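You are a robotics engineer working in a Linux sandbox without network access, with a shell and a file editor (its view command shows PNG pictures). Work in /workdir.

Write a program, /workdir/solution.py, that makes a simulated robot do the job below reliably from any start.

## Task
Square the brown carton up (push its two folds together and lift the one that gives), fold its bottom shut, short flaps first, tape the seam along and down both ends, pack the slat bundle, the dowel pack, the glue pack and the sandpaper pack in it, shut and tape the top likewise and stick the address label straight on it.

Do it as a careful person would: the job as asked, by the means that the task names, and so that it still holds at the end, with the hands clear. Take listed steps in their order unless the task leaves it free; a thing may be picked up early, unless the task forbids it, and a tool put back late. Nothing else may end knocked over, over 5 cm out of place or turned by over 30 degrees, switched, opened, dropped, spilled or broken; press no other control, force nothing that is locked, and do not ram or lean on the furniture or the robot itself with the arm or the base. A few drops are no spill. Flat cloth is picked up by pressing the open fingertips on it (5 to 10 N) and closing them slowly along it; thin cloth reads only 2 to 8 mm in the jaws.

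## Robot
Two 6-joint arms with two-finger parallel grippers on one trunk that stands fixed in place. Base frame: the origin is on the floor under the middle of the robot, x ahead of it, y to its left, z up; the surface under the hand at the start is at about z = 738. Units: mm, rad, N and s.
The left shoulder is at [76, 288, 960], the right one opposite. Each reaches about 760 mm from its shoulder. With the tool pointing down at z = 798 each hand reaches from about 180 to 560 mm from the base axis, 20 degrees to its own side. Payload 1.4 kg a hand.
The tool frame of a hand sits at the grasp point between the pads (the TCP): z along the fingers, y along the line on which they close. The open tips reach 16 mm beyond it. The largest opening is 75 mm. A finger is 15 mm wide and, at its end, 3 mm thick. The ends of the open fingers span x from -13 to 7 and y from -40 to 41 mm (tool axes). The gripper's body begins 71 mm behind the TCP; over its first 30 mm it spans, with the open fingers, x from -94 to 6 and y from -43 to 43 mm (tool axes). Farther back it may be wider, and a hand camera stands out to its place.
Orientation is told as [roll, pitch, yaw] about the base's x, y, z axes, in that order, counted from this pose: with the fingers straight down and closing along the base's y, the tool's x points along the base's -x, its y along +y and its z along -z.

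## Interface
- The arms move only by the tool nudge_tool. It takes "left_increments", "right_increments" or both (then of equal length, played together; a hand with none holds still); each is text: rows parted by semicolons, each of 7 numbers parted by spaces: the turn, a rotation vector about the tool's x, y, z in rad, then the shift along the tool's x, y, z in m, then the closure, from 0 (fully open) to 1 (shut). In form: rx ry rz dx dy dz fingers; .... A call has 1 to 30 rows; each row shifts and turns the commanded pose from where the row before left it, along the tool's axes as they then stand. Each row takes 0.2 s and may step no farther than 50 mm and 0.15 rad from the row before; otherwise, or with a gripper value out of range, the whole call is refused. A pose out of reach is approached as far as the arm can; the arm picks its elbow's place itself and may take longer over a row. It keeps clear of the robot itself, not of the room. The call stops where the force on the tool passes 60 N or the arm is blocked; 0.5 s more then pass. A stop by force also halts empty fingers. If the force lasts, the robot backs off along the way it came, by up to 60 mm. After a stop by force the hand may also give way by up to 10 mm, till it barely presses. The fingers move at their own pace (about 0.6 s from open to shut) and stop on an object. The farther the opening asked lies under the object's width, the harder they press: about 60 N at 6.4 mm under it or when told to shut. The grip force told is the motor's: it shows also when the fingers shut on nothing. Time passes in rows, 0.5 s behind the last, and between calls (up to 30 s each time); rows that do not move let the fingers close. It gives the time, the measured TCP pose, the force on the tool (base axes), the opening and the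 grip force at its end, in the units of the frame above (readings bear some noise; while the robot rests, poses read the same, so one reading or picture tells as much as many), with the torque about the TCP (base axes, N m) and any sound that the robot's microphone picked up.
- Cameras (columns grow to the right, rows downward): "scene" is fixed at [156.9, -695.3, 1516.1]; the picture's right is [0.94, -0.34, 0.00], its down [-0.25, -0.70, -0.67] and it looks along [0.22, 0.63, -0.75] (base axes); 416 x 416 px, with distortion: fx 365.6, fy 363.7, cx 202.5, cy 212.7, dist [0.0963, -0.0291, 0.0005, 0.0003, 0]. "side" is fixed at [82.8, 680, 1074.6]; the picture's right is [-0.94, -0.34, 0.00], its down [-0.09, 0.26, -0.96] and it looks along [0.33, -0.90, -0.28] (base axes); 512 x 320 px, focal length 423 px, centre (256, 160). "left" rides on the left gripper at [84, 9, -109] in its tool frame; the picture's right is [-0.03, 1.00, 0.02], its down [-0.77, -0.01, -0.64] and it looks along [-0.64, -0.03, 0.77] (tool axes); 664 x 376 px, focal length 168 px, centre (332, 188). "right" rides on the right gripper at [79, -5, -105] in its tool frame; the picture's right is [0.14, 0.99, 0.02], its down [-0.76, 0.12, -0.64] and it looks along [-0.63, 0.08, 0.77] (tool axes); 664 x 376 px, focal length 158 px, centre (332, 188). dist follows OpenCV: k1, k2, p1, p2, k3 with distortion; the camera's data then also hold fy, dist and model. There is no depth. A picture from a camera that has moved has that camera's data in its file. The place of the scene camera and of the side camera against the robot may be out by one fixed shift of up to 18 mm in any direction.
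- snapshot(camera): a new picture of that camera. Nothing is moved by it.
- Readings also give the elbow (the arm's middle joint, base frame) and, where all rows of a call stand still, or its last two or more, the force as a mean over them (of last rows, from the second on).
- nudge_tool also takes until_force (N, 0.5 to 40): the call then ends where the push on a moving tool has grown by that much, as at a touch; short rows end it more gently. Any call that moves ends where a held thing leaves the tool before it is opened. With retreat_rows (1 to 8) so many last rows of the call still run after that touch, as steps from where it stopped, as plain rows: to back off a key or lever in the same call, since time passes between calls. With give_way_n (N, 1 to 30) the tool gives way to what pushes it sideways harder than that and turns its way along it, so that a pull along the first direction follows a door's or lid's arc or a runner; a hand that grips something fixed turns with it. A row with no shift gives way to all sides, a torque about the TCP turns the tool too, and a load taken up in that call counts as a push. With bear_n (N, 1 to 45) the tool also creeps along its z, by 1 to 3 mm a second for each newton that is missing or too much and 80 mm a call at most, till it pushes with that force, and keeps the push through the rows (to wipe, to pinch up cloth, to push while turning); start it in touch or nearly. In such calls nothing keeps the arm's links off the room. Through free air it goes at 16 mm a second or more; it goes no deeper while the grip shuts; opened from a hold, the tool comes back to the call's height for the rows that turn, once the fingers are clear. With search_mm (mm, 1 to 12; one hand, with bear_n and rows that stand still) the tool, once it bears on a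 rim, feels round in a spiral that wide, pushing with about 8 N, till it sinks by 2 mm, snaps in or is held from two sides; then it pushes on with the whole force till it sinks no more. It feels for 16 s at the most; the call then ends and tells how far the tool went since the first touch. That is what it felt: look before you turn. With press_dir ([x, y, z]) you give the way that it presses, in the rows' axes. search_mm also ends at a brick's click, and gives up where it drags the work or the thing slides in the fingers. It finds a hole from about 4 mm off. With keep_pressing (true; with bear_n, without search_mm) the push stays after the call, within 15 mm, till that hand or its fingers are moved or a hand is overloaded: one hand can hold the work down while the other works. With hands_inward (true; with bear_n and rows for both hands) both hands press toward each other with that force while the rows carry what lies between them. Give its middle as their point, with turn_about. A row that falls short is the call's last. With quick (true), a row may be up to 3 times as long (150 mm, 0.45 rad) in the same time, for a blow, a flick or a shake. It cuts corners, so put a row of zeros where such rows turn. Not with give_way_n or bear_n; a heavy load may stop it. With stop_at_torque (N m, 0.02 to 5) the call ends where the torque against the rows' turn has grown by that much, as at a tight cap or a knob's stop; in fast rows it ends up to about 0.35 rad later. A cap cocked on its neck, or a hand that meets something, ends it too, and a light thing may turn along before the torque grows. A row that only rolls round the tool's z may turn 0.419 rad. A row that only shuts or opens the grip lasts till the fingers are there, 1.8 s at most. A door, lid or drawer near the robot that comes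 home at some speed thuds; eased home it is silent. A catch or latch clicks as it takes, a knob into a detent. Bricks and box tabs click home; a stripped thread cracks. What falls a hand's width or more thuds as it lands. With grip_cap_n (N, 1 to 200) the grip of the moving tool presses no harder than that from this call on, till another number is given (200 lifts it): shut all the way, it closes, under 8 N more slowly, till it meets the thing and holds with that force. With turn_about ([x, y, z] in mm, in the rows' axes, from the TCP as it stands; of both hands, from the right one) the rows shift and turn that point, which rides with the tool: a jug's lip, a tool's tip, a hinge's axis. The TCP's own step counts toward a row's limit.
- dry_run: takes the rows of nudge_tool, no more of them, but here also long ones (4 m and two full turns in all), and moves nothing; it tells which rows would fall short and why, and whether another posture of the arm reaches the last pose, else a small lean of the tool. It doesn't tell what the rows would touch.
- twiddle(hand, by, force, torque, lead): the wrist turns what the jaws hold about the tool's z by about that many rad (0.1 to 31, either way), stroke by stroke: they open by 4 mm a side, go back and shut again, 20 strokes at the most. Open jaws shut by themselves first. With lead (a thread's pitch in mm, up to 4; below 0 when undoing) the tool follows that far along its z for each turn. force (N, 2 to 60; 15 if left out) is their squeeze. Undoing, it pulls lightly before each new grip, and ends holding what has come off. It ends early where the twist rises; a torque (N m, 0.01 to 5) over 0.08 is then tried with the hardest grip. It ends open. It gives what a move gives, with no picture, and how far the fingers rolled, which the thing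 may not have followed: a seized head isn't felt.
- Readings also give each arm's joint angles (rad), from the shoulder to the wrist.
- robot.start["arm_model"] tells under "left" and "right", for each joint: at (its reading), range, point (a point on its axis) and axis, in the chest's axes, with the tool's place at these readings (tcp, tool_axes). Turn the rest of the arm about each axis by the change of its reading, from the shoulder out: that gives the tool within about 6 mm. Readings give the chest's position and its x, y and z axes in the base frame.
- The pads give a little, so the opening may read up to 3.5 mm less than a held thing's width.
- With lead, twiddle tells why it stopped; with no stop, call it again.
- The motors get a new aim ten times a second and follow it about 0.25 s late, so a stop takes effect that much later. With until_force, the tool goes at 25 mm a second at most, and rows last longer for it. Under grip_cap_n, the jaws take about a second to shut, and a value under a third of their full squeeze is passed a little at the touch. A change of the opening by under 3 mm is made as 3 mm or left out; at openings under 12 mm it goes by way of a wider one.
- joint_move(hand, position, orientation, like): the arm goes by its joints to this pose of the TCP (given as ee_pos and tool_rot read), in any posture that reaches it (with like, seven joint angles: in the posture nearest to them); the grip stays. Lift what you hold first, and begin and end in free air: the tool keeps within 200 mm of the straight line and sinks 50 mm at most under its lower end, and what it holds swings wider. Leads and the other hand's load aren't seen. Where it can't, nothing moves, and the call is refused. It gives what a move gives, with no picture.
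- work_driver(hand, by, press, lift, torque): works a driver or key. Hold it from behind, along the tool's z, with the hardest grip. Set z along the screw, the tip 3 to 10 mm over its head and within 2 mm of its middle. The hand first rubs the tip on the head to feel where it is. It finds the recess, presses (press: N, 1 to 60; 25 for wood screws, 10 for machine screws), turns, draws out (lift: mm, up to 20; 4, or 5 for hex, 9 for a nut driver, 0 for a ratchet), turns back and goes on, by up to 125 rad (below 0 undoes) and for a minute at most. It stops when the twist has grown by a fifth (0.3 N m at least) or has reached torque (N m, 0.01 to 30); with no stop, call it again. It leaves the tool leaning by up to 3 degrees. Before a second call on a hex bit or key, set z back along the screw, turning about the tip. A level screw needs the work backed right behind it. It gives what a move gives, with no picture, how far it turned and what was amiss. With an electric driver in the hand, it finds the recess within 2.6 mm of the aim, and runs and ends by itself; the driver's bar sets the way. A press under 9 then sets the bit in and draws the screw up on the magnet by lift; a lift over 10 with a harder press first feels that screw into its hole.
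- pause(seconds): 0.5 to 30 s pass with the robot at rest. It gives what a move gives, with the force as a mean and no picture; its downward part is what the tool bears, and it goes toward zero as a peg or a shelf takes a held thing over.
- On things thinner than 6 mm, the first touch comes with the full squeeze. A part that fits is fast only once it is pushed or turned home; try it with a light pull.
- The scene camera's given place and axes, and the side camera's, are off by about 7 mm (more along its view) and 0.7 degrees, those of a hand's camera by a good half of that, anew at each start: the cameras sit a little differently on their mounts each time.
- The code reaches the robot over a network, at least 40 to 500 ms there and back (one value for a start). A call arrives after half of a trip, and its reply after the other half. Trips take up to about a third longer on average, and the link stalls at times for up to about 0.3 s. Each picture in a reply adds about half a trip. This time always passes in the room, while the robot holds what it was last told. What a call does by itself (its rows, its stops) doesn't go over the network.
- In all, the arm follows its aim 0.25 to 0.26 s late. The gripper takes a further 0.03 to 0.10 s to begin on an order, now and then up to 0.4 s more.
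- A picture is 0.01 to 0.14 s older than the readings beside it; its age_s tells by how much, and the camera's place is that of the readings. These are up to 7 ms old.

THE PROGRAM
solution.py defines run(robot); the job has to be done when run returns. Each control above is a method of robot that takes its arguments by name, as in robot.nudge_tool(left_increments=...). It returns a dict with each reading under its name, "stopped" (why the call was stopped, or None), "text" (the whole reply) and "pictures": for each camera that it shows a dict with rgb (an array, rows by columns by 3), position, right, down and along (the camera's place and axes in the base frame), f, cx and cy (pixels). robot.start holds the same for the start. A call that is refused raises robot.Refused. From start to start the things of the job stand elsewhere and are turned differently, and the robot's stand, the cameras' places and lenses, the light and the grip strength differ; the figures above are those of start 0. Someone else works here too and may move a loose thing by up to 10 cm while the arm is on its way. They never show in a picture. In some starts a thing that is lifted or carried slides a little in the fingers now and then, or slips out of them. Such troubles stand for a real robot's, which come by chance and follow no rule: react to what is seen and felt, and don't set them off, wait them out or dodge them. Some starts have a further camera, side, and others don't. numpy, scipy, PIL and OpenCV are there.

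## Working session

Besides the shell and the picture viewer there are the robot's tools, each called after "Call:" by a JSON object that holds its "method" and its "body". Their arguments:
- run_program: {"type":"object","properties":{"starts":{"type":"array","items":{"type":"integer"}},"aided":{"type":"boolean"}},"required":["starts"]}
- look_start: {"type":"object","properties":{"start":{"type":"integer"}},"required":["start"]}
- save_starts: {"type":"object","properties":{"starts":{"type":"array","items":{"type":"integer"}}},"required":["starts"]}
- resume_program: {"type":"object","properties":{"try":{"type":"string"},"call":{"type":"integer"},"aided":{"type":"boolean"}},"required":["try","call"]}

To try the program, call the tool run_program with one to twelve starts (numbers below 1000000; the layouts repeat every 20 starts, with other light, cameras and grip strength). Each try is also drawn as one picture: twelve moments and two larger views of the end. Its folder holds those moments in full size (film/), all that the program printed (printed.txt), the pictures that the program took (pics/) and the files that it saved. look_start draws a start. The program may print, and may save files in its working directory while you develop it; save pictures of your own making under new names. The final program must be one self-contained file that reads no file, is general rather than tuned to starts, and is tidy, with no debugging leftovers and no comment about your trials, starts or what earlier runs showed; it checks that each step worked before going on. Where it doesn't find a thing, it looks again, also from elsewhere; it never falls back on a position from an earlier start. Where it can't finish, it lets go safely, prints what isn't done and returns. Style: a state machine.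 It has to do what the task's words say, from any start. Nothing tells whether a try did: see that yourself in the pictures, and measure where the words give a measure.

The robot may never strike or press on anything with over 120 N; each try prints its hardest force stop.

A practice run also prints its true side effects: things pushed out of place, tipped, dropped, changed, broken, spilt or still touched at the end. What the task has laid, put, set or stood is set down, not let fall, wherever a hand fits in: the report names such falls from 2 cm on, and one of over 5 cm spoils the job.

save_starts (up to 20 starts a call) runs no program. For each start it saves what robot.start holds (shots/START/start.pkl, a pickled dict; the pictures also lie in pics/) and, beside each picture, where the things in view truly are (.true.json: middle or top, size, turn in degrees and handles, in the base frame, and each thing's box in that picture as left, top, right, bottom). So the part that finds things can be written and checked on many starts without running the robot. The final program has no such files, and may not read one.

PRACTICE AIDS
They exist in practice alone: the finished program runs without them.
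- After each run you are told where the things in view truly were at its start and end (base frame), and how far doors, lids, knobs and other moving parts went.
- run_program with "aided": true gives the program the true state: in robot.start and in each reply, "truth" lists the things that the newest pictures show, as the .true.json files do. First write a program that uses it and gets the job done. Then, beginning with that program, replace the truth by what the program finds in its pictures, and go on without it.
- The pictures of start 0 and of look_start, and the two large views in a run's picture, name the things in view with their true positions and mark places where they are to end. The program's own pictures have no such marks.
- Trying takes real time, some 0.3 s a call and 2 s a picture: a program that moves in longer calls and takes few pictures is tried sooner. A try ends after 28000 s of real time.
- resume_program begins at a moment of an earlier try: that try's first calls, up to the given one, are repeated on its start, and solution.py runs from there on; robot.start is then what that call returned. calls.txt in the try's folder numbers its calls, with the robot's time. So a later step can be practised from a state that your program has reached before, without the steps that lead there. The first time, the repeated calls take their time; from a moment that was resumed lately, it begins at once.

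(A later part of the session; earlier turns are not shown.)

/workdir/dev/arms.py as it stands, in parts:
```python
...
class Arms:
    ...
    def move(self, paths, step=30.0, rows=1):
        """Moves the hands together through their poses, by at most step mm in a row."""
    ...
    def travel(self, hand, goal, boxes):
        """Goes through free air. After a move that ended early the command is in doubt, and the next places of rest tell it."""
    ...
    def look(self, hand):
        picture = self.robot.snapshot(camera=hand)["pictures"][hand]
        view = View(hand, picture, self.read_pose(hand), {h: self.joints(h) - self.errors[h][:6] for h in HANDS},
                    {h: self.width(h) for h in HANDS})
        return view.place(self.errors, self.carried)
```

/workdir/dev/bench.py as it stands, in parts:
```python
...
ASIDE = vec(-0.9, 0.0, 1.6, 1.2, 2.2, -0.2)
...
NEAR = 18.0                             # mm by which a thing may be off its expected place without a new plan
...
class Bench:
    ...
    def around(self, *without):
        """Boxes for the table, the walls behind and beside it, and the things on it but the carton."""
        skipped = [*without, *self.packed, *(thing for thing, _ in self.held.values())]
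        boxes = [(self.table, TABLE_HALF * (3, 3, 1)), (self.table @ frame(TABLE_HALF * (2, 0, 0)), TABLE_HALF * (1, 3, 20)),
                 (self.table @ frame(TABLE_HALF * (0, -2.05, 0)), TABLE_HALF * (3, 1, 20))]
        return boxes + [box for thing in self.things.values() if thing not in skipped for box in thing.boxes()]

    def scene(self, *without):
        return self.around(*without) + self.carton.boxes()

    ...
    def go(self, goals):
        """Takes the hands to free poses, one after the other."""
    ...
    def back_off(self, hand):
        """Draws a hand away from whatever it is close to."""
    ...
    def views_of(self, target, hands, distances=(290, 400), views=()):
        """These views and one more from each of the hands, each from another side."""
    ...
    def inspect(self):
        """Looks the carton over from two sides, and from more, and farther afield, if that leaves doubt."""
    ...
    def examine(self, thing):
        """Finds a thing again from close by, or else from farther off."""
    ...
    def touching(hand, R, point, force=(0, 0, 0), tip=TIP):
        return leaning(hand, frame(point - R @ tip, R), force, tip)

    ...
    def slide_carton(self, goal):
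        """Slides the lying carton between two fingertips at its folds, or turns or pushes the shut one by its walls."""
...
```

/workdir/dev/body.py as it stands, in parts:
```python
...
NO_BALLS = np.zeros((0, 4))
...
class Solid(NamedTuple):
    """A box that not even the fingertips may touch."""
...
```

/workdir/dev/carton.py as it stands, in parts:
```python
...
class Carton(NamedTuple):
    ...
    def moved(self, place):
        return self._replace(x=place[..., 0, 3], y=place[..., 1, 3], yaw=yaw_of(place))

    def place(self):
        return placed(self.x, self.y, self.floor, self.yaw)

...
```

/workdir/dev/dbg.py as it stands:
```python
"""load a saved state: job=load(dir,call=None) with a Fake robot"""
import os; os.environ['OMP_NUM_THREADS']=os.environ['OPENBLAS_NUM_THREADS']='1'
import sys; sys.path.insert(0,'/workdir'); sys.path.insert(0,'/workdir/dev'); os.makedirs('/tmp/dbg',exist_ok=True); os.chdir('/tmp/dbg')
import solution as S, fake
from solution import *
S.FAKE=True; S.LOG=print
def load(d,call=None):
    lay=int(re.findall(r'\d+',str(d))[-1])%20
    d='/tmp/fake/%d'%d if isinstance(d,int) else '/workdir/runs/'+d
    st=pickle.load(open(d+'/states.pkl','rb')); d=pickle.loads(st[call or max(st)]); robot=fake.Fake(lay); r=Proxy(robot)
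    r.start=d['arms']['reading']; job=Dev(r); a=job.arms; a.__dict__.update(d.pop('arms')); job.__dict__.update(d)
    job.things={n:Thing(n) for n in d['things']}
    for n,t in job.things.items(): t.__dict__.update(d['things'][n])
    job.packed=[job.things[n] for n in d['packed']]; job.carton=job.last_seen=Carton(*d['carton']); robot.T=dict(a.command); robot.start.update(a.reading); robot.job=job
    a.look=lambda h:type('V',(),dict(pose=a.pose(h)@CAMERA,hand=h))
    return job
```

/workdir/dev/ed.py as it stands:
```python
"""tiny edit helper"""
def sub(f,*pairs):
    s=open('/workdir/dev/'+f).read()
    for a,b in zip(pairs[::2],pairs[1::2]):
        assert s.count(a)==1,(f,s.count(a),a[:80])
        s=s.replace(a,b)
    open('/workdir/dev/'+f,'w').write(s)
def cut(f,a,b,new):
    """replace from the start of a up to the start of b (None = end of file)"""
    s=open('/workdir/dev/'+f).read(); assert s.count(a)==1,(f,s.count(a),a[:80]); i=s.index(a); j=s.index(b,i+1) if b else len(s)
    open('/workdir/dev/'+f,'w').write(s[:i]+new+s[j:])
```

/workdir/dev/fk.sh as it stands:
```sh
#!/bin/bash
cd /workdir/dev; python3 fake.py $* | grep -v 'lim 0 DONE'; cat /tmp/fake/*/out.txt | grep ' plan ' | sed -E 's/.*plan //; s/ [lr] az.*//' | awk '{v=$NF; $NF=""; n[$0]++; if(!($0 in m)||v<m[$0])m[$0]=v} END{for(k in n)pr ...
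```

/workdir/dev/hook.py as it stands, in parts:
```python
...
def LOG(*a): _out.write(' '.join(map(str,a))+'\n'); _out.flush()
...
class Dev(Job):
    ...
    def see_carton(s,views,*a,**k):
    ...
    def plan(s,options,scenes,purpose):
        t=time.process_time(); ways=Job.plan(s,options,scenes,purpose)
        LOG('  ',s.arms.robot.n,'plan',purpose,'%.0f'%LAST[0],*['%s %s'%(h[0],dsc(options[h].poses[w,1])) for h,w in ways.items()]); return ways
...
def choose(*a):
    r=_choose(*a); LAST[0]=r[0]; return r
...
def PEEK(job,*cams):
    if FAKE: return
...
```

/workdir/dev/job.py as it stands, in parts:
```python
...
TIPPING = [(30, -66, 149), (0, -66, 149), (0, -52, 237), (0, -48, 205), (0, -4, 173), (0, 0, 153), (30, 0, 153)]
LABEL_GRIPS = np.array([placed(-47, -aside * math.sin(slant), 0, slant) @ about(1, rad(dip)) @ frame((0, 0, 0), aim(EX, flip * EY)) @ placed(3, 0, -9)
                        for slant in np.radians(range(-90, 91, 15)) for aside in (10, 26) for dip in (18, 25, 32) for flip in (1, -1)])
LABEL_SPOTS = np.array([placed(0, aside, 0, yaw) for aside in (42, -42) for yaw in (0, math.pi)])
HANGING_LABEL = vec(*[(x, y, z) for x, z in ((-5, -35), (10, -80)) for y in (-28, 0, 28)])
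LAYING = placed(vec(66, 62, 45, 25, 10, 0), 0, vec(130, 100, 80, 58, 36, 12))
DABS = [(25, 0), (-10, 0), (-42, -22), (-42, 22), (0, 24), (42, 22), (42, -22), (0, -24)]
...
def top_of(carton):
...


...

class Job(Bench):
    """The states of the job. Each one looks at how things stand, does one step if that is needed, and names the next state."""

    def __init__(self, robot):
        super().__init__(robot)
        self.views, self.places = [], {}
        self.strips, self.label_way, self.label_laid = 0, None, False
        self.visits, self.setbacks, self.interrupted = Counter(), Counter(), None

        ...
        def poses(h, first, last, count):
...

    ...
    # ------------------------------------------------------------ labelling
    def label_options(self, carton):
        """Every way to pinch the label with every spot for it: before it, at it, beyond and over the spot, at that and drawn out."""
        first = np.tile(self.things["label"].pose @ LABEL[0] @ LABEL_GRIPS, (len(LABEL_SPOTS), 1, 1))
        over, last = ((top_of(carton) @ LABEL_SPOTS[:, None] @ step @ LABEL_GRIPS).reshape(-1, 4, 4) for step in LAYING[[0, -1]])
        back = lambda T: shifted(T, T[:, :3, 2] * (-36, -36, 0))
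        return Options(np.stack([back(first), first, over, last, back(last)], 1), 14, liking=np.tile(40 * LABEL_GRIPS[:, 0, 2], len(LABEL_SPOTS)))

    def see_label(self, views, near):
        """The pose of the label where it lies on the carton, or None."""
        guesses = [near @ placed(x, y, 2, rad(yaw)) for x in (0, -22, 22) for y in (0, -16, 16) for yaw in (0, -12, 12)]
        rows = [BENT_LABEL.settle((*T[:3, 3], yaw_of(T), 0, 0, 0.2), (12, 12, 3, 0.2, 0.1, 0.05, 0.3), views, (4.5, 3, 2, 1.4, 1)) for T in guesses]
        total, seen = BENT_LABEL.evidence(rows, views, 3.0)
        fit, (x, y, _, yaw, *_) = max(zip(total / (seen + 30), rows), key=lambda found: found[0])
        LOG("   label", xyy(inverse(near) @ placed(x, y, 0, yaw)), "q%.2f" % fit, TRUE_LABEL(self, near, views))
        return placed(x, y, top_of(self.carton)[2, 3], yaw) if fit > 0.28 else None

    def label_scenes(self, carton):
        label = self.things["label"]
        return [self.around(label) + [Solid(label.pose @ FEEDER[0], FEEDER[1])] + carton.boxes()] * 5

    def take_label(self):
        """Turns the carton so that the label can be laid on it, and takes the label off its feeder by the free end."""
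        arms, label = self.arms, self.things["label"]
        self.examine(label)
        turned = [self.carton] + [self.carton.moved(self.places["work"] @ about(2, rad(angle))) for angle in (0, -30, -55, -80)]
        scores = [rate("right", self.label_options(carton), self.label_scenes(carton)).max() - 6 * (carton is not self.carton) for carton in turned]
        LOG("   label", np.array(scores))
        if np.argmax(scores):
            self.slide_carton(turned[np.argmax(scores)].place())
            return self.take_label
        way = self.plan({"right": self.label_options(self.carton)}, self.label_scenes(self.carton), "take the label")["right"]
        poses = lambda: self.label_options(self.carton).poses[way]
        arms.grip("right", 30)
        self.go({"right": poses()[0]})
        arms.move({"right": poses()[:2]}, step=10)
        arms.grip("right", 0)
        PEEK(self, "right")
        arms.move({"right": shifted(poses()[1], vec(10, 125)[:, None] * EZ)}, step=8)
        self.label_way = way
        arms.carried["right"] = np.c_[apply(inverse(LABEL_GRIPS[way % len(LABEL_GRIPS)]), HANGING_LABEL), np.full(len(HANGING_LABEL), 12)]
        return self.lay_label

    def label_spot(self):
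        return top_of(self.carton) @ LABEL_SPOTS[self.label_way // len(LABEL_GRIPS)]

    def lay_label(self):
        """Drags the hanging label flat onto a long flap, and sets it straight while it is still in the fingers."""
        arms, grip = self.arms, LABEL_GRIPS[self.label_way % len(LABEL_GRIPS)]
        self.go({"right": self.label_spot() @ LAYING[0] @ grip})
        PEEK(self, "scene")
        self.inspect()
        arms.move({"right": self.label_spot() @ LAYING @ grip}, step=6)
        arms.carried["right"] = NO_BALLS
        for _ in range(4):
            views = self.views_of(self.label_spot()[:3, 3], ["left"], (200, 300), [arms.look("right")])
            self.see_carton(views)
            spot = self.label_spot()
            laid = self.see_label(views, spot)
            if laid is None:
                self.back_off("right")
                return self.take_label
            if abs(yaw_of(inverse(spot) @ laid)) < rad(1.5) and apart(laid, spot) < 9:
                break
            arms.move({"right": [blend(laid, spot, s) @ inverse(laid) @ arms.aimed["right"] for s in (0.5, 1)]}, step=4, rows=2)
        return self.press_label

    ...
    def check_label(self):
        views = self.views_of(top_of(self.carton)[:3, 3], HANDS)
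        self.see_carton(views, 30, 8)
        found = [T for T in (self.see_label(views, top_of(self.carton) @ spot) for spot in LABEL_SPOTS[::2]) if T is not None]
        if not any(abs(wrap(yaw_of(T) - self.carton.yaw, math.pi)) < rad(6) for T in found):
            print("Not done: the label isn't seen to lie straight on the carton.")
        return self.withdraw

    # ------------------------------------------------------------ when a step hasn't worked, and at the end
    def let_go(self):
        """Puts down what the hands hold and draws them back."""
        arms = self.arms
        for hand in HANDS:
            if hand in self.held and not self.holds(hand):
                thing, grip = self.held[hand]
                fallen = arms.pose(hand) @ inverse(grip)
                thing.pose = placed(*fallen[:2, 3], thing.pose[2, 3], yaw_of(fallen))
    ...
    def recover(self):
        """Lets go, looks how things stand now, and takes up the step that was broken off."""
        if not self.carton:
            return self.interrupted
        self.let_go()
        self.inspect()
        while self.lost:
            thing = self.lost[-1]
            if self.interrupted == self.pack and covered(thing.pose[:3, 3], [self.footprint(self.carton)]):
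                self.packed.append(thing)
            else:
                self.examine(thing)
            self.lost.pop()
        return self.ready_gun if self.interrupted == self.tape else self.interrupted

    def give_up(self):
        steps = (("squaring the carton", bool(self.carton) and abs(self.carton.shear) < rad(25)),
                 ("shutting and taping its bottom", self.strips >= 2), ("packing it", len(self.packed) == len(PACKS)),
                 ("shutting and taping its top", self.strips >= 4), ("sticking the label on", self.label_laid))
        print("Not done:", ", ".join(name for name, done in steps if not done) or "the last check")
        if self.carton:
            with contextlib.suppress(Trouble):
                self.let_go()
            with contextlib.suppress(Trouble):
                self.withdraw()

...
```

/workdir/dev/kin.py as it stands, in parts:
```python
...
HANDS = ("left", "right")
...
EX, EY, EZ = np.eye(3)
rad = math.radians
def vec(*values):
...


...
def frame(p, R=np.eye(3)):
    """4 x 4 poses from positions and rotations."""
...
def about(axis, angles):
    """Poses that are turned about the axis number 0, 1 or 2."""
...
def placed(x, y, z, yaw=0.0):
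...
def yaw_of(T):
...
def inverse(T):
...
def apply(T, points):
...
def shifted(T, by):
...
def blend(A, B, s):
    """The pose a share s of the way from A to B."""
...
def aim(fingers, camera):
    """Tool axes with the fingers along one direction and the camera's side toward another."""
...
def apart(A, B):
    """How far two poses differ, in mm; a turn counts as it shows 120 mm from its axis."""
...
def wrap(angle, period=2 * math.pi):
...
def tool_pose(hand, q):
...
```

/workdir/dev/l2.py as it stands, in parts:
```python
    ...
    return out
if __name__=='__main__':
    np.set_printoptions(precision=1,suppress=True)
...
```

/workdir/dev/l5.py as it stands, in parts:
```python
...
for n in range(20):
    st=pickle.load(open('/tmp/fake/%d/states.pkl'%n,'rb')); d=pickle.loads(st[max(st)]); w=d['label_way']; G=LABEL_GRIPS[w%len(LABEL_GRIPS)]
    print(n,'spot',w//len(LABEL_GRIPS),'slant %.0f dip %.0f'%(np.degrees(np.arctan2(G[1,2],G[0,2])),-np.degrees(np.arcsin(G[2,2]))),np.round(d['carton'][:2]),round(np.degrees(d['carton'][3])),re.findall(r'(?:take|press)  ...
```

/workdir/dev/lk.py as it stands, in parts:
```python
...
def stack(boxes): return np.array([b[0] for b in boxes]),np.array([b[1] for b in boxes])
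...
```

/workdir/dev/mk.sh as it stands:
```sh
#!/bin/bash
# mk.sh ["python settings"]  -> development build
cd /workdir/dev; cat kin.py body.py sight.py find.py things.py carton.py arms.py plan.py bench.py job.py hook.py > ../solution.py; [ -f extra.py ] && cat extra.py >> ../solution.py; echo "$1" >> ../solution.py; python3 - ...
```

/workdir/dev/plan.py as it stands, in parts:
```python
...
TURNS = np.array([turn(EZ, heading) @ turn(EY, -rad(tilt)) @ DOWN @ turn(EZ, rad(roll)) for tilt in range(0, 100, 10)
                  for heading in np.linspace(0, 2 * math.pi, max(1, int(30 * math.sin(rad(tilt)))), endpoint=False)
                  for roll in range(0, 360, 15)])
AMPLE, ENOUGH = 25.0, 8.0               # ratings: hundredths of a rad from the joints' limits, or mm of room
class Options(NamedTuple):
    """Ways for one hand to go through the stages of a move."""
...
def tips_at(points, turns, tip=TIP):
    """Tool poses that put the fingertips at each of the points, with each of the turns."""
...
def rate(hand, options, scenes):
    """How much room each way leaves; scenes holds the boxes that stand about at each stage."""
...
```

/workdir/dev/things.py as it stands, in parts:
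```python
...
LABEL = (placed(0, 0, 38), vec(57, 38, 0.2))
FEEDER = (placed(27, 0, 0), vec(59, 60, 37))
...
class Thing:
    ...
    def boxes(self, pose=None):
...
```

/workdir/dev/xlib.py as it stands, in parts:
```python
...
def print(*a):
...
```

```bash
cd /workdir/dev; cat > l6.py <<'E'
from dbg import *
st=pickle.load(open('/tmp/fake/9/states.pkl','rb')); c=[k for k in st if pickle.loads(st[k])['state']=='take_label'][0]
job=load(9,c); job.carton=job.last_seen=job.carton._replace(x=390,y=-98,yaw=rad(-64))
O=job.label_options(job.carton); sc=rate('right',O,job.label_scenes(job.carton))
for w in np.argsort(-sc)[:12]:
    job.label_way=w; spot=job.label_spot(); now=O.poses[w,3]; G=LABEL_GRIPS[w%len(LABEL_GRIPS)]
    P=tips_at(apply(spot, [(50, 0, 70), (25, 0, 0), (25, 0, 0), (-42, 22, 0), (-42, -22, 0)]), TURNS)
    o={"right": Options(np.array([[now, now, O.poses[w,4]] + [tool_pose("right", ASIDE)] * 2]), 12),"left": Options(P, liking=-10 * TURNS[:, 2, 2])}
    print(w//len(LABEL_GRIPS),np.round(G[:3,2],1),round(sc[w]),[round(rate(h,o[h],[job.scene()]*5).max()) for h in HANDS],round(choose(o,[job.scene()]*5)[0]))
E
python3 l6.py; python3 - <<'E'
import cv2,glob,numpy as np
ims=[]
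for f in sorted(glob.glob(f'/workdir/runs/082_start129/pics/*.png'))[-14:-2]:
        im=cv2.resize(cv2.imread(f),(400,226),interpolation=cv2.INTER_AREA); cv2.putText(im,f[-14:-4],(3,14),0,.45,(0,255,255),1); ims.append(im)
cv2.imwrite('/workdir/pics/z.png',np.vstack([np.hstack(ims[i:i+3]) for i in range(0,len(ims),3)]))
E
```

```text
0 [1 0 -0] 56 [35, 26] 22
0 [1 0 -0] 56 [35, 26] 25
0 [1 0 -0] 52 [35, 26] 19
2 [1 0 -0] 52 [35, 26] 26
2 [1 0 -0] 52 [35, 26] 26
0 [1 0 -0] 52 [35, 26] 21
2 [1 0 -0] 50 [35, 19] 19
0 [1 1 -0] 50 [35, 26] 26
0 [1 1 -0] 48 [35, 26] 26
2 [1 0 -0] 47 [35, 16] 16
0 [1 0 -0] 46 [35, 19] 19
0 [1 0 -0] 45 [35, 19] 19
```

View /workdir/pics/z.png

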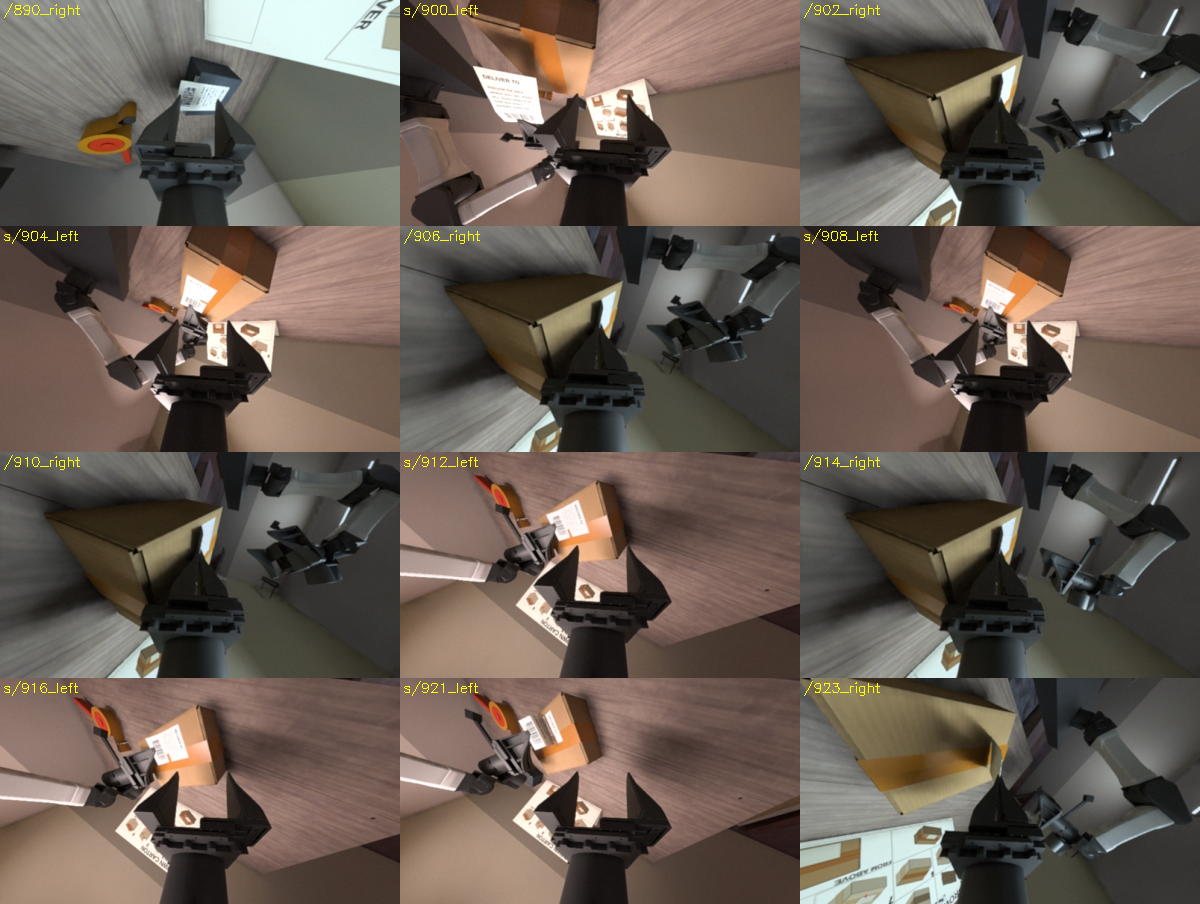

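```bash
cd /workdir/dev; python3 - <<'E'
from ed import *
sub('job.py','''LABEL_GRIPS = np.array([placed(-47, -aside * math.sin(slant), 0, slant) @ about(1, rad(dip)) @ frame((0, 0, 0), aim(EX, flip * EY)) @ placed(3, 0, -9)
                        for slant in np.radians(range(-90, 91, 15)) for aside in (10, 26) for dip in (18, 25, 32) for flip in (1, -1)])''',
'''LABEL_GRIPS = np.array([placed(-47, -aside * math.sin(slant), 0) @ about(1, rad(dip)) @ about(2, slant) @ frame((0, 0, 0), aim(EX, flip * EY))
                        @ placed(3, 0, -9) for slant in np.radians(range(-75, 76, 15)) for aside in (10, 26) for dip in (32, 25, 38) for flip in (1, -1)])''',
'vec(130, 100, 80, 58, 36, 12))','vec(130, 100, 80, 58, 38, 19))',
'''class Job(Bench):''','''def drawn_out(T):
    return shifted(T, T[..., :3, 2] * (-36, -36, 0))


def pinning_options(spot, holding):
    """The left fingertips pin the label while the right hand draws out from where it holds it; then they go all over it."""
    points = apply(spot, [(50, 0, 70), (25, 0, 0), (25, 0, 0), (-42, 22, 0), (-42, -22, 0)])
    return {"right": Options(np.array([[holding, holding, drawn_out(holding)] + [tool_pose("right", ASIDE)] * 2]), 12),
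            "left": Options(tips_at(points, TURNS), liking=-10 * TURNS[:, 2, 2])}


class Job(Bench):''',
'self.strips, self.label_way, self.label_laid = 0, None, False','self.strips, self.label_grip, self.label_spot, self.label_stuck = 0, None, None, False',
'("sticking the label on", self.label_laid)','("sticking the label on", self.label_stuck)',
'''        return self.ready_gun if self.interrupted == self.tape else self.interrupted
''','''        if self.interrupted == self.pin_label:
            return self.press_label if self.arms.opening["right"] else self.lay_label
        return self.ready_gun if self.interrupted == self.tape else self.interrupted
''')
cut('job.py','    def label_options(self, carton):','    def see_label(','''    def plan_laying(self, carton, grips, ease=math.inf):
        """How well the label can be laid on the carton and pressed down, with the best of these grips and the best spot for that."""
        scene, plans = self.around() + carton.boxes(), []
        for spot in LABEL_SPOTS:
            over, last = top_of(carton) @ spot @ LAYING[[0, -1], None] @ grips
            scores = np.minimum(ease, rate("right", Options(np.stack([over, last, drawn_out(last)], 1), 14), [scene] * 3))
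            scores += (scores >= ENOUGH) * 20 * (1 - np.abs(grips[:, 1, 2]))
            pinning = choose(pinning_options(top_of(carton) @ spot, last[scores.argmax()]), [scene] * 5)[0]
            plans.append((scores.max() + 3 * min(pinning - 22, 0), grips[scores.argmax()], spot))
        return max(plans, key=lambda plan: plan[0])

''')
cut('job.py','    def label_scenes(self, carton):','    # ------------------------------------------------------------ when a step','''    def take_label(self):
        """Turns the carton so that the label can be laid on it, and takes the label off its feeder by the free end."""
        arms, label = self.arms, self.things["label"]
        self.examine(label)
        taking = lambda grips: np.stack([drawn_out(label.pose @ LABEL[0] @ grips), label.pose @ LABEL[0] @ grips], -3)
        scenes = [self.scene(label) + [Solid(label.pose @ FEEDER[0], FEEDER[1])]] * 2
        ease = rate("right", Options(taking(LABEL_GRIPS), 14), scenes)
        turned = [self.carton] + [self.carton.moved(self.places["work"] @ about(2, rad(angle))) for angle in (0, -30, -55, -80, -100)]
        plans = [(*self.plan_laying(carton, LABEL_GRIPS, ease), carton) for carton in turned]
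        _, grip, _, carton = max(plans, key=lambda plan: plan[0] + 6 * (plan is plans[0]))
        LOG("   label", np.array([plan[0] for plan in plans]), "fingers", 100 * grip[:3, 2])
        if carton is not self.carton:
            self.slide_carton(carton.place())
            return self.take_label
        self.plan({"right": Options(taking(grip[None]), 14)}, scenes, "take the label")
        arms.grip("right", 30)
        self.go({"right": taking(grip)[0]})
        arms.move({"right": taking(grip)}, step=10)
        arms.grip("right", 0)
        PEEK(self, "right")
        arms.move({"right": shifted(taking(grip)[1], vec(10, 125)[:, None] * EZ)}, step=8)
        self.label_grip = grip
        return self.lay_label

    def lay_label(self):
        """Drags the hanging label flat onto a long flap, and sets it straight while it is still in the fingers."""
        arms, grip, before = self.arms, self.label_grip, self.carton
        arms.grip("right", 0)
        arms.carried["right"] = np.c_[apply(inverse(grip), HANGING_LABEL), np.full(len(HANGING_LABEL), 12)]
        self.label_spot = self.plan_laying(self.carton, grip[None])[2]
        spot = lambda: top_of(self.carton) @ self.label_spot
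        self.go({"right": spot() @ LAYING[0] @ grip})
        self.inspect()
        if apart(before.place(), self.carton.place()) > NEAR:
            return self.lay_label
        arms.move({"right": spot() @ LAYING @ grip}, step=6)
        arms.carried["right"] = NO_BALLS
        for _ in range(4):
            views = self.views_of(spot()[:3, 3], ["left"], (200, 300), [arms.look("right")])
            self.see_carton(views)
            laid = self.see_label(views, spot())
            if laid is None:
                self.back_off("right")
                return self.take_label
            miss = inverse(spot()) @ laid
            if abs(yaw_of(miss)) < rad(1.5) and np.all(np.abs(miss[:2, 3]) < (14, 6)):
                break
            arms.move({"right": [blend(laid, spot(), s) @ inverse(laid) @ shifted(arms.aimed["right"], EZ) for s in (0.5, 1)]}, step=4, rows=2)
        return self.pin_label

    def pin_label(self):
        """The left fingertips pin the label while the right hand lets go of it."""
        arms, spot, holding = self.arms, top_of(self.carton) @ self.label_spot, self.arms.aimed["right"]
        turn_left = TURNS[self.plan(pinning_options(spot, holding), [self.scene()] * 5, "pin the label")["left"]]
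        dab = lambda along, up, force=0: self.touching("left", turn_left, apply(spot, (along, 0, up)), -force * EZ)
        arms.grip("left", 0)
        arms.travel("left", dab(50, 70), self.scene())
        arms.move({"left": [dab(25, 30), dab(25, 0), dab(25, 0, 6)]}, step=10)
        PEEK(self, "right")
        arms.grip("right", 12)
        arms.move({"right": drawn_out(holding)}, step=5)
        PEEK(self, "right")
        arms.move({"left": [dab(25, 0), dab(25, 30), dab(50, 70)]}, step=10)
        self.back_off("right")
        return self.press_label

    def press_label(self):
        """Presses the label down all over with the fingertips."""
        spot = top_of(self.carton) @ self.label_spot
        steps = [(x, y, up, force) for x, y in DABS for up, force in ((15, 0), (0, 0), (0, 6), (0, 6), (0, 0), (15, 0))] + [(0, 0, 70, 0)]
        options = Options(tips_at(apply(spot, [(0, 0, 70), (42, 22, 0), (42, -22, 0), (-42, 22, 0), (-42, -22, 0)]), TURNS), liking=-10 * TURNS[:, 2, 2])
        turn_left = TURNS[self.plan({"left": options}, [self.scene()] * 5, "press the label down")["left"]]
        dabs = [self.touching("left", turn_left, apply(spot, step[:3]), -step[3] * EZ) for step in steps]
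        self.arms.grip("left", 0)
        self.go({"left": dabs[-1]})
        self.arms.move({"left": dabs}, step=10, rows=2)
        return self.check_label

    def check_label(self):
        """A label that isn't on the carton may have stuck to the finger, and is laid again."""
        views = self.views_of(top_of(self.carton)[:3, 3], HANDS)
        self.see_carton(views, 30, 8)
        laid = self.see_label(views, top_of(self.carton) @ self.label_spot)
        if laid is None:
            return self.lay_label if self.visits["check_label"] < 3 else self.give_up
        self.label_stuck = True
        if abs(wrap(yaw_of(laid) - self.carton.yaw, math.pi)) > rad(5):
            print("Not done: the label isn't straight.")
        return self.withdraw

''')
E
grep -n "label" hook.py | cut -c1-200; ./mk.sh ""; cat > l7.py <<'E'
from dbg import *
from multiprocessing import Pool
def one(n):
    out=[]; S.LOG=lambda *a:out.append(' '.join(map(str,a)).strip())
    st=pickle.load(open('/tmp/fake/%d/states.pkl'%n,'rb')); c=[k for k in st if pickle.loads(st[k])['state']=='take_label'][0]
    job=load(n,c); s=job.take_label
    try:
        while s: s=s()
    except Trouble as e: out.append('TROUBLE %s'%e)
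    print(n,round(np.degrees(job.carton.yaw)),'; '.join(re.sub(r'^\d+ plan | the label| az.*| cam.*','',o) for o in out),flush=True)
if __name__=='__main__': Pool(2).map(one,range(20),1)
E
time python3 l7.py
```

```text
69:        b=thing.pose; ok=Job.see_thing(s,thing,views,reach); t=s.arms.robot.fresh.get({'tape gun':'red tape gun','label':'address label'}.get(thing.name,thing.name))
72:    def see_label(s,views,near): return near if FAKE else Job.see_label(s,views,near)
86:            T=s.arms.robot.truth; LOG('   found',*['%s %.0f/%.2f'%(n[:4],np.linalg.norm(t.pose[:2,3]-T[k]['centre'][:2]),t.clarity) for n,t in s.things.items() for k in [{'tape gun':'red tape gun',
120:    t=job.truth(); LOG('     peek',r.n,*(['axis %.0f'%np.degrees(math.acos(np.clip(-RP[0][2,2],-1,1)))] if t else []),*([show(t[0]),t[2]] if t else []),*[job.arms.tip(h)-(0,0,job.floor) for h in H
123:    r=job.arms.robot; t=r.fresh.get('address label'); Dev.looks.append(dict(call=r.n,who='label',near=near,truth=t,views=pack_views(views)))
0 -65 label [42 42 44 44 41 41] fingers [85 0 -53]; take 22 r; pin 26 l; press down 36 l
1 -65 label [42 42 44 44 41 42] fingers [85 0 -53]; take 22 r; pin 26 l; press down 36 l
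3 -65 label [42 42 44 44 42 44] fingers [85 0 -53]; take 22 r; pin 26 l; press down 36 l
2 -65 label [32 32 36 36 36 35] fingers [79 0 -62]; take 12 r; pin 26 l; press down 36 l
5 -65 label [41 41 41 41 41 40] fingers [85 0 -53]; take 21 r; pin 26 l; press down 36 l
4 -65 label [42 42 44 44 41 42] fingers [85 0 -53]; take 22 r; pin 26 l; press down 36 l
6 -65 label [42 42 44 44 41 42] fingers [85 0 -53]; take 22 r; pin 26 l; press down 36 l
7 -65 label [42 42 42 42 40 42] fingers [85 0 -53]; take 22 r; pin 26 l; press down 36 l
8 -65 label [42 42 44 44 42 43] fingers [85 0 -53]; take 22 r; pin 26 l; press down 36 l
9 -65 label [41 41 43 43 41 42] fingers [85 0 -53]; take 21 r; pin 26 l; press down 36 l
11 -65 label [42 42 44 44 41 42] fingers [85 0 -53]; take 22 r; pin 26 l; press down 36 l
10 -65 label [42 42 44 44 41 42] fingers [85 0 -53]; take 22 r; pin 26 l; press down 36 l
12 -65 label [42 42 44 44 41 42] fingers [85 0 -53]; take 22 r; pin 26 l; press down 36 l
13 -65 label [42 42 42 42 42 41] fingers [85 0 -53]; take 22 r; pin 26 l; press down 36 l
14 -65 label [29 29 33 33 33 31] fingers [79 0 -62]; take 9 r; pin 26 l; press down 36 l
15 -65 label [40 40 40 40 40 39] fingers [79 0 -62]; take 20 r; pin 26 l; press down 36 l
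16 -65 label [42 42 44 44 41 42] fingers [85 0 -53]; take 22 r; pin 26 l; press down 36 l
17 -65 label [42 42 44 44 40 41] fingers [85 0 -53]; take 22 r; pin 26 l; press down 36 l
18 -65 label [42 42 44 44 41 42] fingers [85 0 -53]; take 22 r; pin 26 l; press down 36 l
19 -120 label [18 18 30 34 34 30] fingers [78 50 -37]; push it along 29 l; label [39 39 39 39 36 31] fingers [85 0 -53]; take 19 r; pin 26 l; press down 36 l
real	0m56.918s
user	1m41.959s
sys	0m4.381s
```

```bash
cd /workdir/dev; python3 - <<'E'
from ed import *
sub('job.py','* 20 * (1 - np.abs(grips[:, 1, 2]))','* 6 * (1 - np.abs(grips[:, 1, 2]))','shifted(arms.aimed["right"], EZ) for s','arms.aimed["right"] for s')
E
./mk.sh ""; python3 l7.py | sed 's/press down 36 l//'
```

```text
0 -65 label [28 28 30 30 27 27] fingers [85 0 -53]; take 22 r; pin 26 l; 
1 -65 label [29 29 30 30 28 28] fingers [88 -26 -41]; take 24 r; pin 26 l; 
3 -65 label [28 28 30 30 28 30] fingers [85 0 -53]; take 22 r; pin 26 l; 
2 -65 label [23 23 26 26 26 25] fingers [68 -50 -53]; take 20 r; pin 26 l; 
4 -65 label [28 28 30 30 27 28] fingers [85 0 -53]; take 22 r; pin 26 l; 
5 -65 label [27 27 27 27 27 26] fingers [85 0 -53]; take 21 r; pin 26 l; 
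6 -65 label [29 29 30 30 28 28] fingers [88 -26 -41]; take 24 r; pin 26 l; 
7 -65 label [28 28 28 28 27 28] fingers [85 0 -53]; take 22 r; pin 26 l; 
8 -65 label [28 28 30 30 28 29] fingers [85 0 -53]; take 22 r; pin 26 l; 
9 -65 label [27 27 29 29 27 28] fingers [85 0 -53]; take 21 r; pin 26 l; 
10 -65 label [28 28 30 30 27 28] fingers [85 0 -53]; take 22 r; pin 26 l; 
11 -65 label [29 29 30 30 29 29] fingers [88 -26 -41]; take 24 r; pin 26 l; 
12 -65 label [28 28 30 30 27 28] fingers [85 0 -53]; take 22 r; pin 26 l; 
13 -65 label [28 28 28 28 28 27] fingers [85 0 -53]; take 22 r; pin 26 l; 
15 -65 label [26 26 26 26 26 26] fingers [64 -71 -30]; take 24 r; pin 26 l; 
14 -120 label [15 15 22 24 24 24] fingers [68 50 -53]; push it along 29 l; label [24 15 22 24 24 24] fingers [68 50 -53]; take 21 r; pin 26 l; 
16 -65 label [28 28 30 30 29 29] fingers [88 -26 -41]; take 24 r; pin 26 l; 
17 -65 label [28 28 30 30 27 27] fingers [85 0 -53]; take 22 r; pin 26 l; 
18 -65 label [28 28 30 30 27 28] fingers [85 0 -53]; take 22 r; pin 26 l; 
19 -120 label [14 14 23 27 27 23] fingers [78 50 -37]; push it along 29 l; label [27 25 27 27 27 24] fingers [78 50 -37]; take 24 r; pin 26 l; 
```

```bash
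cd /workdir/dev; python3 - <<'E'
from ed import *
sub('job.py','* 6 * (1 - np.abs(grips[:, 1, 2]))','* 9 * (1 - np.abs(grips[:, 1, 2]))','plan[0] + 6 * (plan is plans[0])','plan[0] + 4 * (plan is plans[0])')
E
./mk.sh ""; python3 l7.py | sed 's/press down 36 l//' | grep -v '85 0 -53\]; take 2'; python3 smoke.py | tail -1 | cut -c1-80; ./fk.sh 14 2 | head -3 | cut -c1-100; grep -n "TROUBLES" hook.py | cut -c1-120; ./mk.sh "TROUBLES=30"
```

```text
2 -65 label [24 24 28 28 28 27] fingers [68 -50 -53]; take 20 r; pin 26 l; 
15 -65 label [29 29 29 29 29 28] fingers [79 0 -62]; take 20 r; pin 26 l; 
14 -120 label [18 18 25 25 25 25] fingers [68 50 -53]; push it along 29 l; label [25 18 25 25 25 25] fingers [68 50 -53]; take 21 r; pin 26 l; 
19 -120 label [15 15 25 28 28 24] fingers [78 50 -37]; push it along 29 l; label [29 28 29 29 28 25] fingers [88 26 -41]; take 22 r; pin 26 l; 
071_start93 slat 93; recove 3; sand 4; glue 85; dowe 2; lay_ou 2; lay_ou 2; squa
crease a flap 160/17; push it along 228/13; fold the flaps 180/9; pin the label 2/26; pack the slat 
150:            if n==STOP[0] and job.strips>=STOP[1] or max(job.setbacks.values(),default=0)>=TROUBLES or job.visits[n]
159:RESUME=None; STOP=('',0); TROUBLES=3; TRUE_CARTON=False; SAVE=True
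```

Call:
{"method": "run_program", "body": {"starts": [154,142,139,149,155,141,123,125,128,131,133,137], "aided": true}}

```text
start 154: the program ran to its end; ended at 913 s after 453 calls; force stops 0; side effects: none; picture: runs/083_start154/film.png
truly, at the start (base frame, mm): brown carton middle [249.0, -142.0, 735.0], turned -121.0 degrees; slat bundle middle [428.0, 175.0, 745.0], turned 142.0 degrees; brown carton inside top [211.0, -120.0, 822.0], turned -121.0 degrees; dowel pack middle [444.0, -17.0, 749.0], turned -74.0 degrees; glue pack middle [581.0, -81.0, 750.0], turned -62.0 degrees; sandpaper pack middle [413.0, -267.0, 745.0], turned -138.0 degrees; address label middle [254.0, -546.0, 809.0], turned -121.0 degrees; brown carton back top flap middle [244.0, -336.0, 745.0], turned to 0.0 degrees (shut 90.0, open 0.0); brown carton front top flap middle [330.0, -190.0, 735.0], turned to 0.0 degrees (shut 90.0, open 0.0); brown carton left top flap middle [345.0, -158.0, 742.0], turned to 0.0 degrees (shut 90.0, open 0.0); brown carton back wall middle [163.0, -289.0, 745.0], turned to 178.0 degrees (shut 90.0, open 0.0); brown carton left wall middle [267.0, -112.0, 742.0], turned to 2.0 degrees (shut 90.0, open 0.0); brown carton back bottom flap middle [82.0, -241.0, 745.0], turned to 0.0 degrees (shut 90.0, open 0.0); brown carton front bottom flap middle [168.0, -95.0, 735.0], turned to 0.0 degrees (shut 90.0, open 0.0); brown carton left bottom flap middle [190.0, -66.0, 742.0], turned to 0.0 degrees (shut 90.0, open 0.0); label feeder middle [277.0, -559.0, 771.0], turned -121.0 degrees
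truly, at the end (base frame, mm): brown carton middle [292.0, -38.0, 870.0], turned -70.0 degrees; slat bundle middle [576.0, 200.0, 745.0], turned -80.0 degrees; brown carton inside top [373.0, -8.0, 915.0], turned -70.0 degrees; dowel pack middle [382.0, -619.0, 749.0], turned 61.0 degrees; glue pack middle [383.0, -418.0, 750.0], turned -140.0 degrees; sandpaper pack middle [503.0, -256.0, 745.0], turned -131.0 degrees; address label middle [255.0, -546.0, 809.0], turned -121.0 degrees; label feeder middle [277.0, -559.0, 771.0], turned -121.0 degrees; carton leaflet middle [605.0, -393.0, 866.0], turned -121.0 degrees; brown carton right wall middle [416.0, -125.0, 870.0], turned to 87.7 degrees (shut 90.0, open 0.0); brown carton right bottom flap middle [403.0, -84.0, 914.0], turned to 93.3 degrees (shut 90.0, open 0.0); brown carton left wall middle [333.0, 104.0, 870.0], turned to 87.7 degrees (shut 90.0, open 0.0); brown carton left bottom flap middle [346.0, 63.0, 912.0], turned to 97.0 degrees (shut 90.0, open 0.0); brown carton right top flap middle [416.0, -125.0, 780.0], turned to -0.0 degrees (shut 90.0, open 0.0); brown carton front bottom flap middle [324.0, -26.0, 947.0], turned to 52.6 degrees (shut 90.0, open 0.0); brown carton left top flap middle [333.0, 103.0, 780.0], turned to 1.2 degrees (shut 90.0, open 0.0)
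truly, parts that move: brown carton back top flap turns from 90 (shut) to 0 (open) degrees: 0 at the start, 0 to 4 on the way, 1 at the end; brown carton front top flap turns from 90 (shut) to 0 (open) degrees: 0 at the start, 0 to 1.3 on the way, 0.8 at the end; brown carton left top flap turns from 90 (shut) to 0 (open) degrees: 0 at the start, 0 to 2 on the way, 1.2 at the end; brown carton back wall turns from 90 (shut) to 0 (open) degrees: 178 at the start, 45 to 178 on the way, 92.3 at the end; brown carton left wall turns from 90 (shut) to 0 (open) degrees: 2 at the start, 2 to 135 on the way, 87.7 at the end; brown carton back bottom flap turns from 90 (shut) to 0 (open) degrees: 0 at the start, -23.4 to 90.3 on the way, 52.1 at the end; brown carton front bottom flap turns from 90 (shut) to 0 (open) degrees: 0 at the start, -3.2 to 90.4 on the way, 52.6 at the end; brown carton left bottom flap turns from 90 (shut) to 0 (open) degrees: 0 at the start, 0 to 161.4 on the way, 97 at the end
clear space: the slat bundle has moved
lay out: the fingers have come down on something
lay out: the fingers have come down on something
lay out: the fingers have come down on something
ready gun: there is no room to move the tape gun
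ready gun: there is no room to move the tape gun
ready gun: there is no room to move the tape gun
ready gun: there is no room to move the tape gun
ready gun: there is no room to move the tape gun
ready gun: there is no room to move the tape gun
Not done: shutting and taping its bottom, packing it, shutting and taping its top, sticking the label on

start 142: the program ran to its end; ended at 1953 s after 869 calls; force stops 0; side effects: sand pack was dropped, not set down; picture: runs/083_start142/film.png
truly, at the start (base frame, mm): brown carton middle [310.0, -5.0, 750.0], turned -101.0 degrees; slat bundle middle [300.0, 189.0, 760.0], turned 173.0 degrees; brown carton inside top [267.0, 4.0, 837.0], turned -101.0 degrees; dowel pack middle [563.0, 44.0, 764.0], turned 70.0 degrees; glue pack middle [467.0, 284.0, 765.0], turned -17.0 degrees; sandpaper pack middle [375.0, 353.0, 760.0], turned -146.0 degrees; address label middle [450.0, -384.0, 824.0], turned -101.0 degrees; brown carton back wall middle [278.0, -172.0, 760.0], turned to 178.0 degrees (shut 90.0, open 0.0); brown carton left wall middle [317.0, 29.0, 757.0], turned to 2.0 degrees (shut 90.0, open 0.0); brown carton back bottom flap middle [185.0, -154.0, 760.0], turned to 0.0 degrees (shut 90.0, open 0.0); brown carton front bottom flap middle [218.0, 13.0, 750.0], turned to 0.0 degrees (shut 90.0, open 0.0); brown carton left bottom flap middle [229.0, 47.0, 757.0], turned to 0.0 degrees (shut 90.0, open 0.0); brown carton left top flap middle [405.0, 12.0, 757.0], turned to 0.0 degrees (shut 90.0, open 0.0); brown carton back top flap middle [370.0, -190.0, 760.0], turned to 0.0 degrees (shut 90.0, open 0.0); brown carton front top flap middle [402.0, -23.0, 750.0], turned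 to 0.0 degrees (shut 90.0, open 0.0); red tape gun middle [244.0, -445.0, 777.0], turned 3.0 degrees
truly, at the end (base frame, mm): brown carton middle [457.0, 35.0, 801.0], turned -67.0 degrees; slat bundle middle [406.0, 17.0, 767.0], turned -69.0 degrees; brown carton inside top [377.0, 1.0, 756.0], turned -67.0 degrees; dowel pack middle [341.0, 11.0, 770.0], turned -71.0 degrees; glue pack middle [398.0, 35.0, 796.0], turned 112.0 degrees; sandpaper pack middle [523.0, 119.0, 760.0], turned -76.0 degrees; address label middle [414.0, 23.0, 854.0], turned 24.0 degrees; label feeder middle [475.0, -389.0, 786.0], turned -101.0 degrees; red tape gun middle [248.0, -451.0, 777.0], turned 10.0 degrees; brown carton left wall middle [330.0, 114.0, 801.0], turned to 89.9 degrees (shut 90.0, open 0.0); brown carton left top flap middle [347.0, 74.0, 848.0], turned to 89.7 degrees (shut 90.0, open 0.0); brown carton right wall middle [424.0, -111.0, 801.0], turned to 89.9 degrees (shut 90.0, open 0.0); brown carton right top flap middle [407.0, -71.0, 848.0], turned to 89.7 degrees (shut 90.0, open 0.0)
truly, parts that move: brown carton back wall turns from 90 (shut) to 0 (open) degrees: 178 at the start, 45 to 178 on the way, 90.1 at the end; brown carton left wall turns from 90 (shut) to 0 (open) degrees: 2 at the start, 2 to 135 on the way, 89.9 at the end; brown carton back bottom flap turns from 90 (shut) to 0 (open) degrees: 0 at the start, -21.4 to 90.4 on the way, 90 at the end; brown carton front bottom flap turns from 90 (shut) to 0 (open) degrees: 0 at the start, -4.1 to 90.5 on the way, 90 at the end; brown carton left bottom flap turns from 90 (shut) to 0 (open) degrees: 0 at the start, 0 to 161.9 on the way, 89.7 at the end; brown carton left top flap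 turns from 90 (shut) to 0 (open) degrees: 0 at the start, 0 to 112.8 on the way, 89.7 at the end; brown carton back top flap turns from 90 (shut) to 0 (open) degrees: 0 at the start, -20.7 to 90.3 on the way, 88.7 at the end; brown carton front top flap turns from 90 (shut) to 0 (open) degrees: 0 at the start, -1.9 to 90.3 on the way, 89.9 at the end

start 139: the program ran to its end; ended at 1864 s after 971 calls; force stops 0; side effects: none; picture: runs/083_start139/film.png
truly, at the start (base frame, mm): brown carton middle [434.0, 152.0, 744.0], turned -98.0 degrees; slat bundle middle [285.0, 339.0, 754.0], turned -148.0 degrees; brown carton inside top [390.0, 158.0, 830.0], turned -98.0 degrees; dowel pack middle [636.0, 142.0, 757.0], turned 73.0 degrees; glue pack middle [547.0, 465.0, 758.0], turned -42.0 degrees; sandpaper pack middle [363.0, 555.0, 754.0], turned 48.0 degrees; address label middle [639.0, -67.0, 817.0], turned -91.0 degrees; brown carton left bottom flap middle [350.0, 199.0, 751.0], turned to 0.0 degrees (shut 90.0, open 0.0); brown carton front bottom flap middle [341.0, 165.0, 744.0], turned to 0.0 degrees (shut 90.0, open 0.0); brown carton left wall middle [439.0, 187.0, 751.0], turned to 2.0 degrees (shut 90.0, open 0.0); red tape gun middle [572.0, -297.0, 771.0], turned 37.0 degrees; brown carton left top flap middle [528.0, 174.0, 751.0], turned to 0.0 degrees (shut 90.0, open 0.0); brown carton right bottom flap middle [317.0, -39.0, 747.0], turned to -0.0 degrees (shut 90.0, open 0.0); brown carton right wall middle [406.0, -51.0, 747.0], turned to 2.0 degrees (shut 90.0, open 0.0); brown carton front top flap middle [527.0, 139.0, 744.0], turned to 0.0 degrees (shut 90.0, open 0.0); brown carton right top flap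 middle [495.0, -63.0, 747.0], turned to -0.0 degrees (shut 90.0, open 0.0)
truly, at the end (base frame, mm): brown carton middle [436.0, -63.0, 794.0], turned -127.0 degrees; slat bundle middle [396.0, -31.0, 761.0], turned -127.0 degrees; brown carton inside top [367.0, -10.0, 750.0], turned -127.0 degrees; dowel pack middle [349.0, 29.0, 787.0], turned -131.0 degrees; glue pack middle [409.0, -16.0, 789.0], turned 52.0 degrees; sandpaper pack middle [352.0, 31.0, 760.0], turned 50.0 degrees; address label middle [406.0, -35.0, 847.0], turned -37.0 degrees; red tape gun middle [573.0, -294.0, 771.0], turned 44.0 degrees; brown carton right top flap middle [319.0, -72.0, 841.0], turned to 89.9 degrees (shut 90.0, open 0.0); brown carton right wall middle [293.0, -107.0, 794.0], turned to 89.9 degrees (shut 90.0, open 0.0); brown carton left top flap middle [414.0, 53.0, 841.0], turned to 89.9 degrees (shut 90.0, open 0.0); brown carton left wall middle [441.0, 87.0, 794.0], turned to 89.9 degrees (shut 90.0, open 0.0); brown carton front top flap middle [401.0, -36.0, 845.0], turned to 90.2 degrees (shut 90.0, open 0.0)
truly, parts that move: brown carton left bottom flap turns from 90 (shut) to 0 (open) degrees: 0 at the start, -2.1 to 160.4 on the way, 89.7 at the end; brown carton front bottom flap turns from 90 (shut) to 0 (open) degrees: 0 at the start, -4.4 to 90.5 on the way, 90 at the end; brown carton left wall turns from 90 (shut) to 0 (open) degrees: 2 at the start, 2 to 135 on the way, 89.9 at the end; brown carton left top flap turns from 90 (shut) to 0 (open) degrees: 0 at the start, 0 to 101.8 on the way, 89.9 at the end; brown carton right bottom flap turns from 90 (shut) to 0 (open) degrees: -0 at the start, -0 to 157.6 on the way, 89.7 at the end; brown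 carton right wall turns from 90 (shut) to 0 (open) degrees: 2 at the start, 2 to 135 on the way, 89.9 at the end; brown carton front top flap turns from 90 (shut) to 0 (open) degrees: 0 at the start, -0.9 to 90.3 on the way, 90.2 at the end; brown carton right top flap turns from 90 (shut) to 0 (open) degrees: -0 at the start, -1.1 to 108.1 on the way, 89.9 at the end
clear space: the dowel pack has moved

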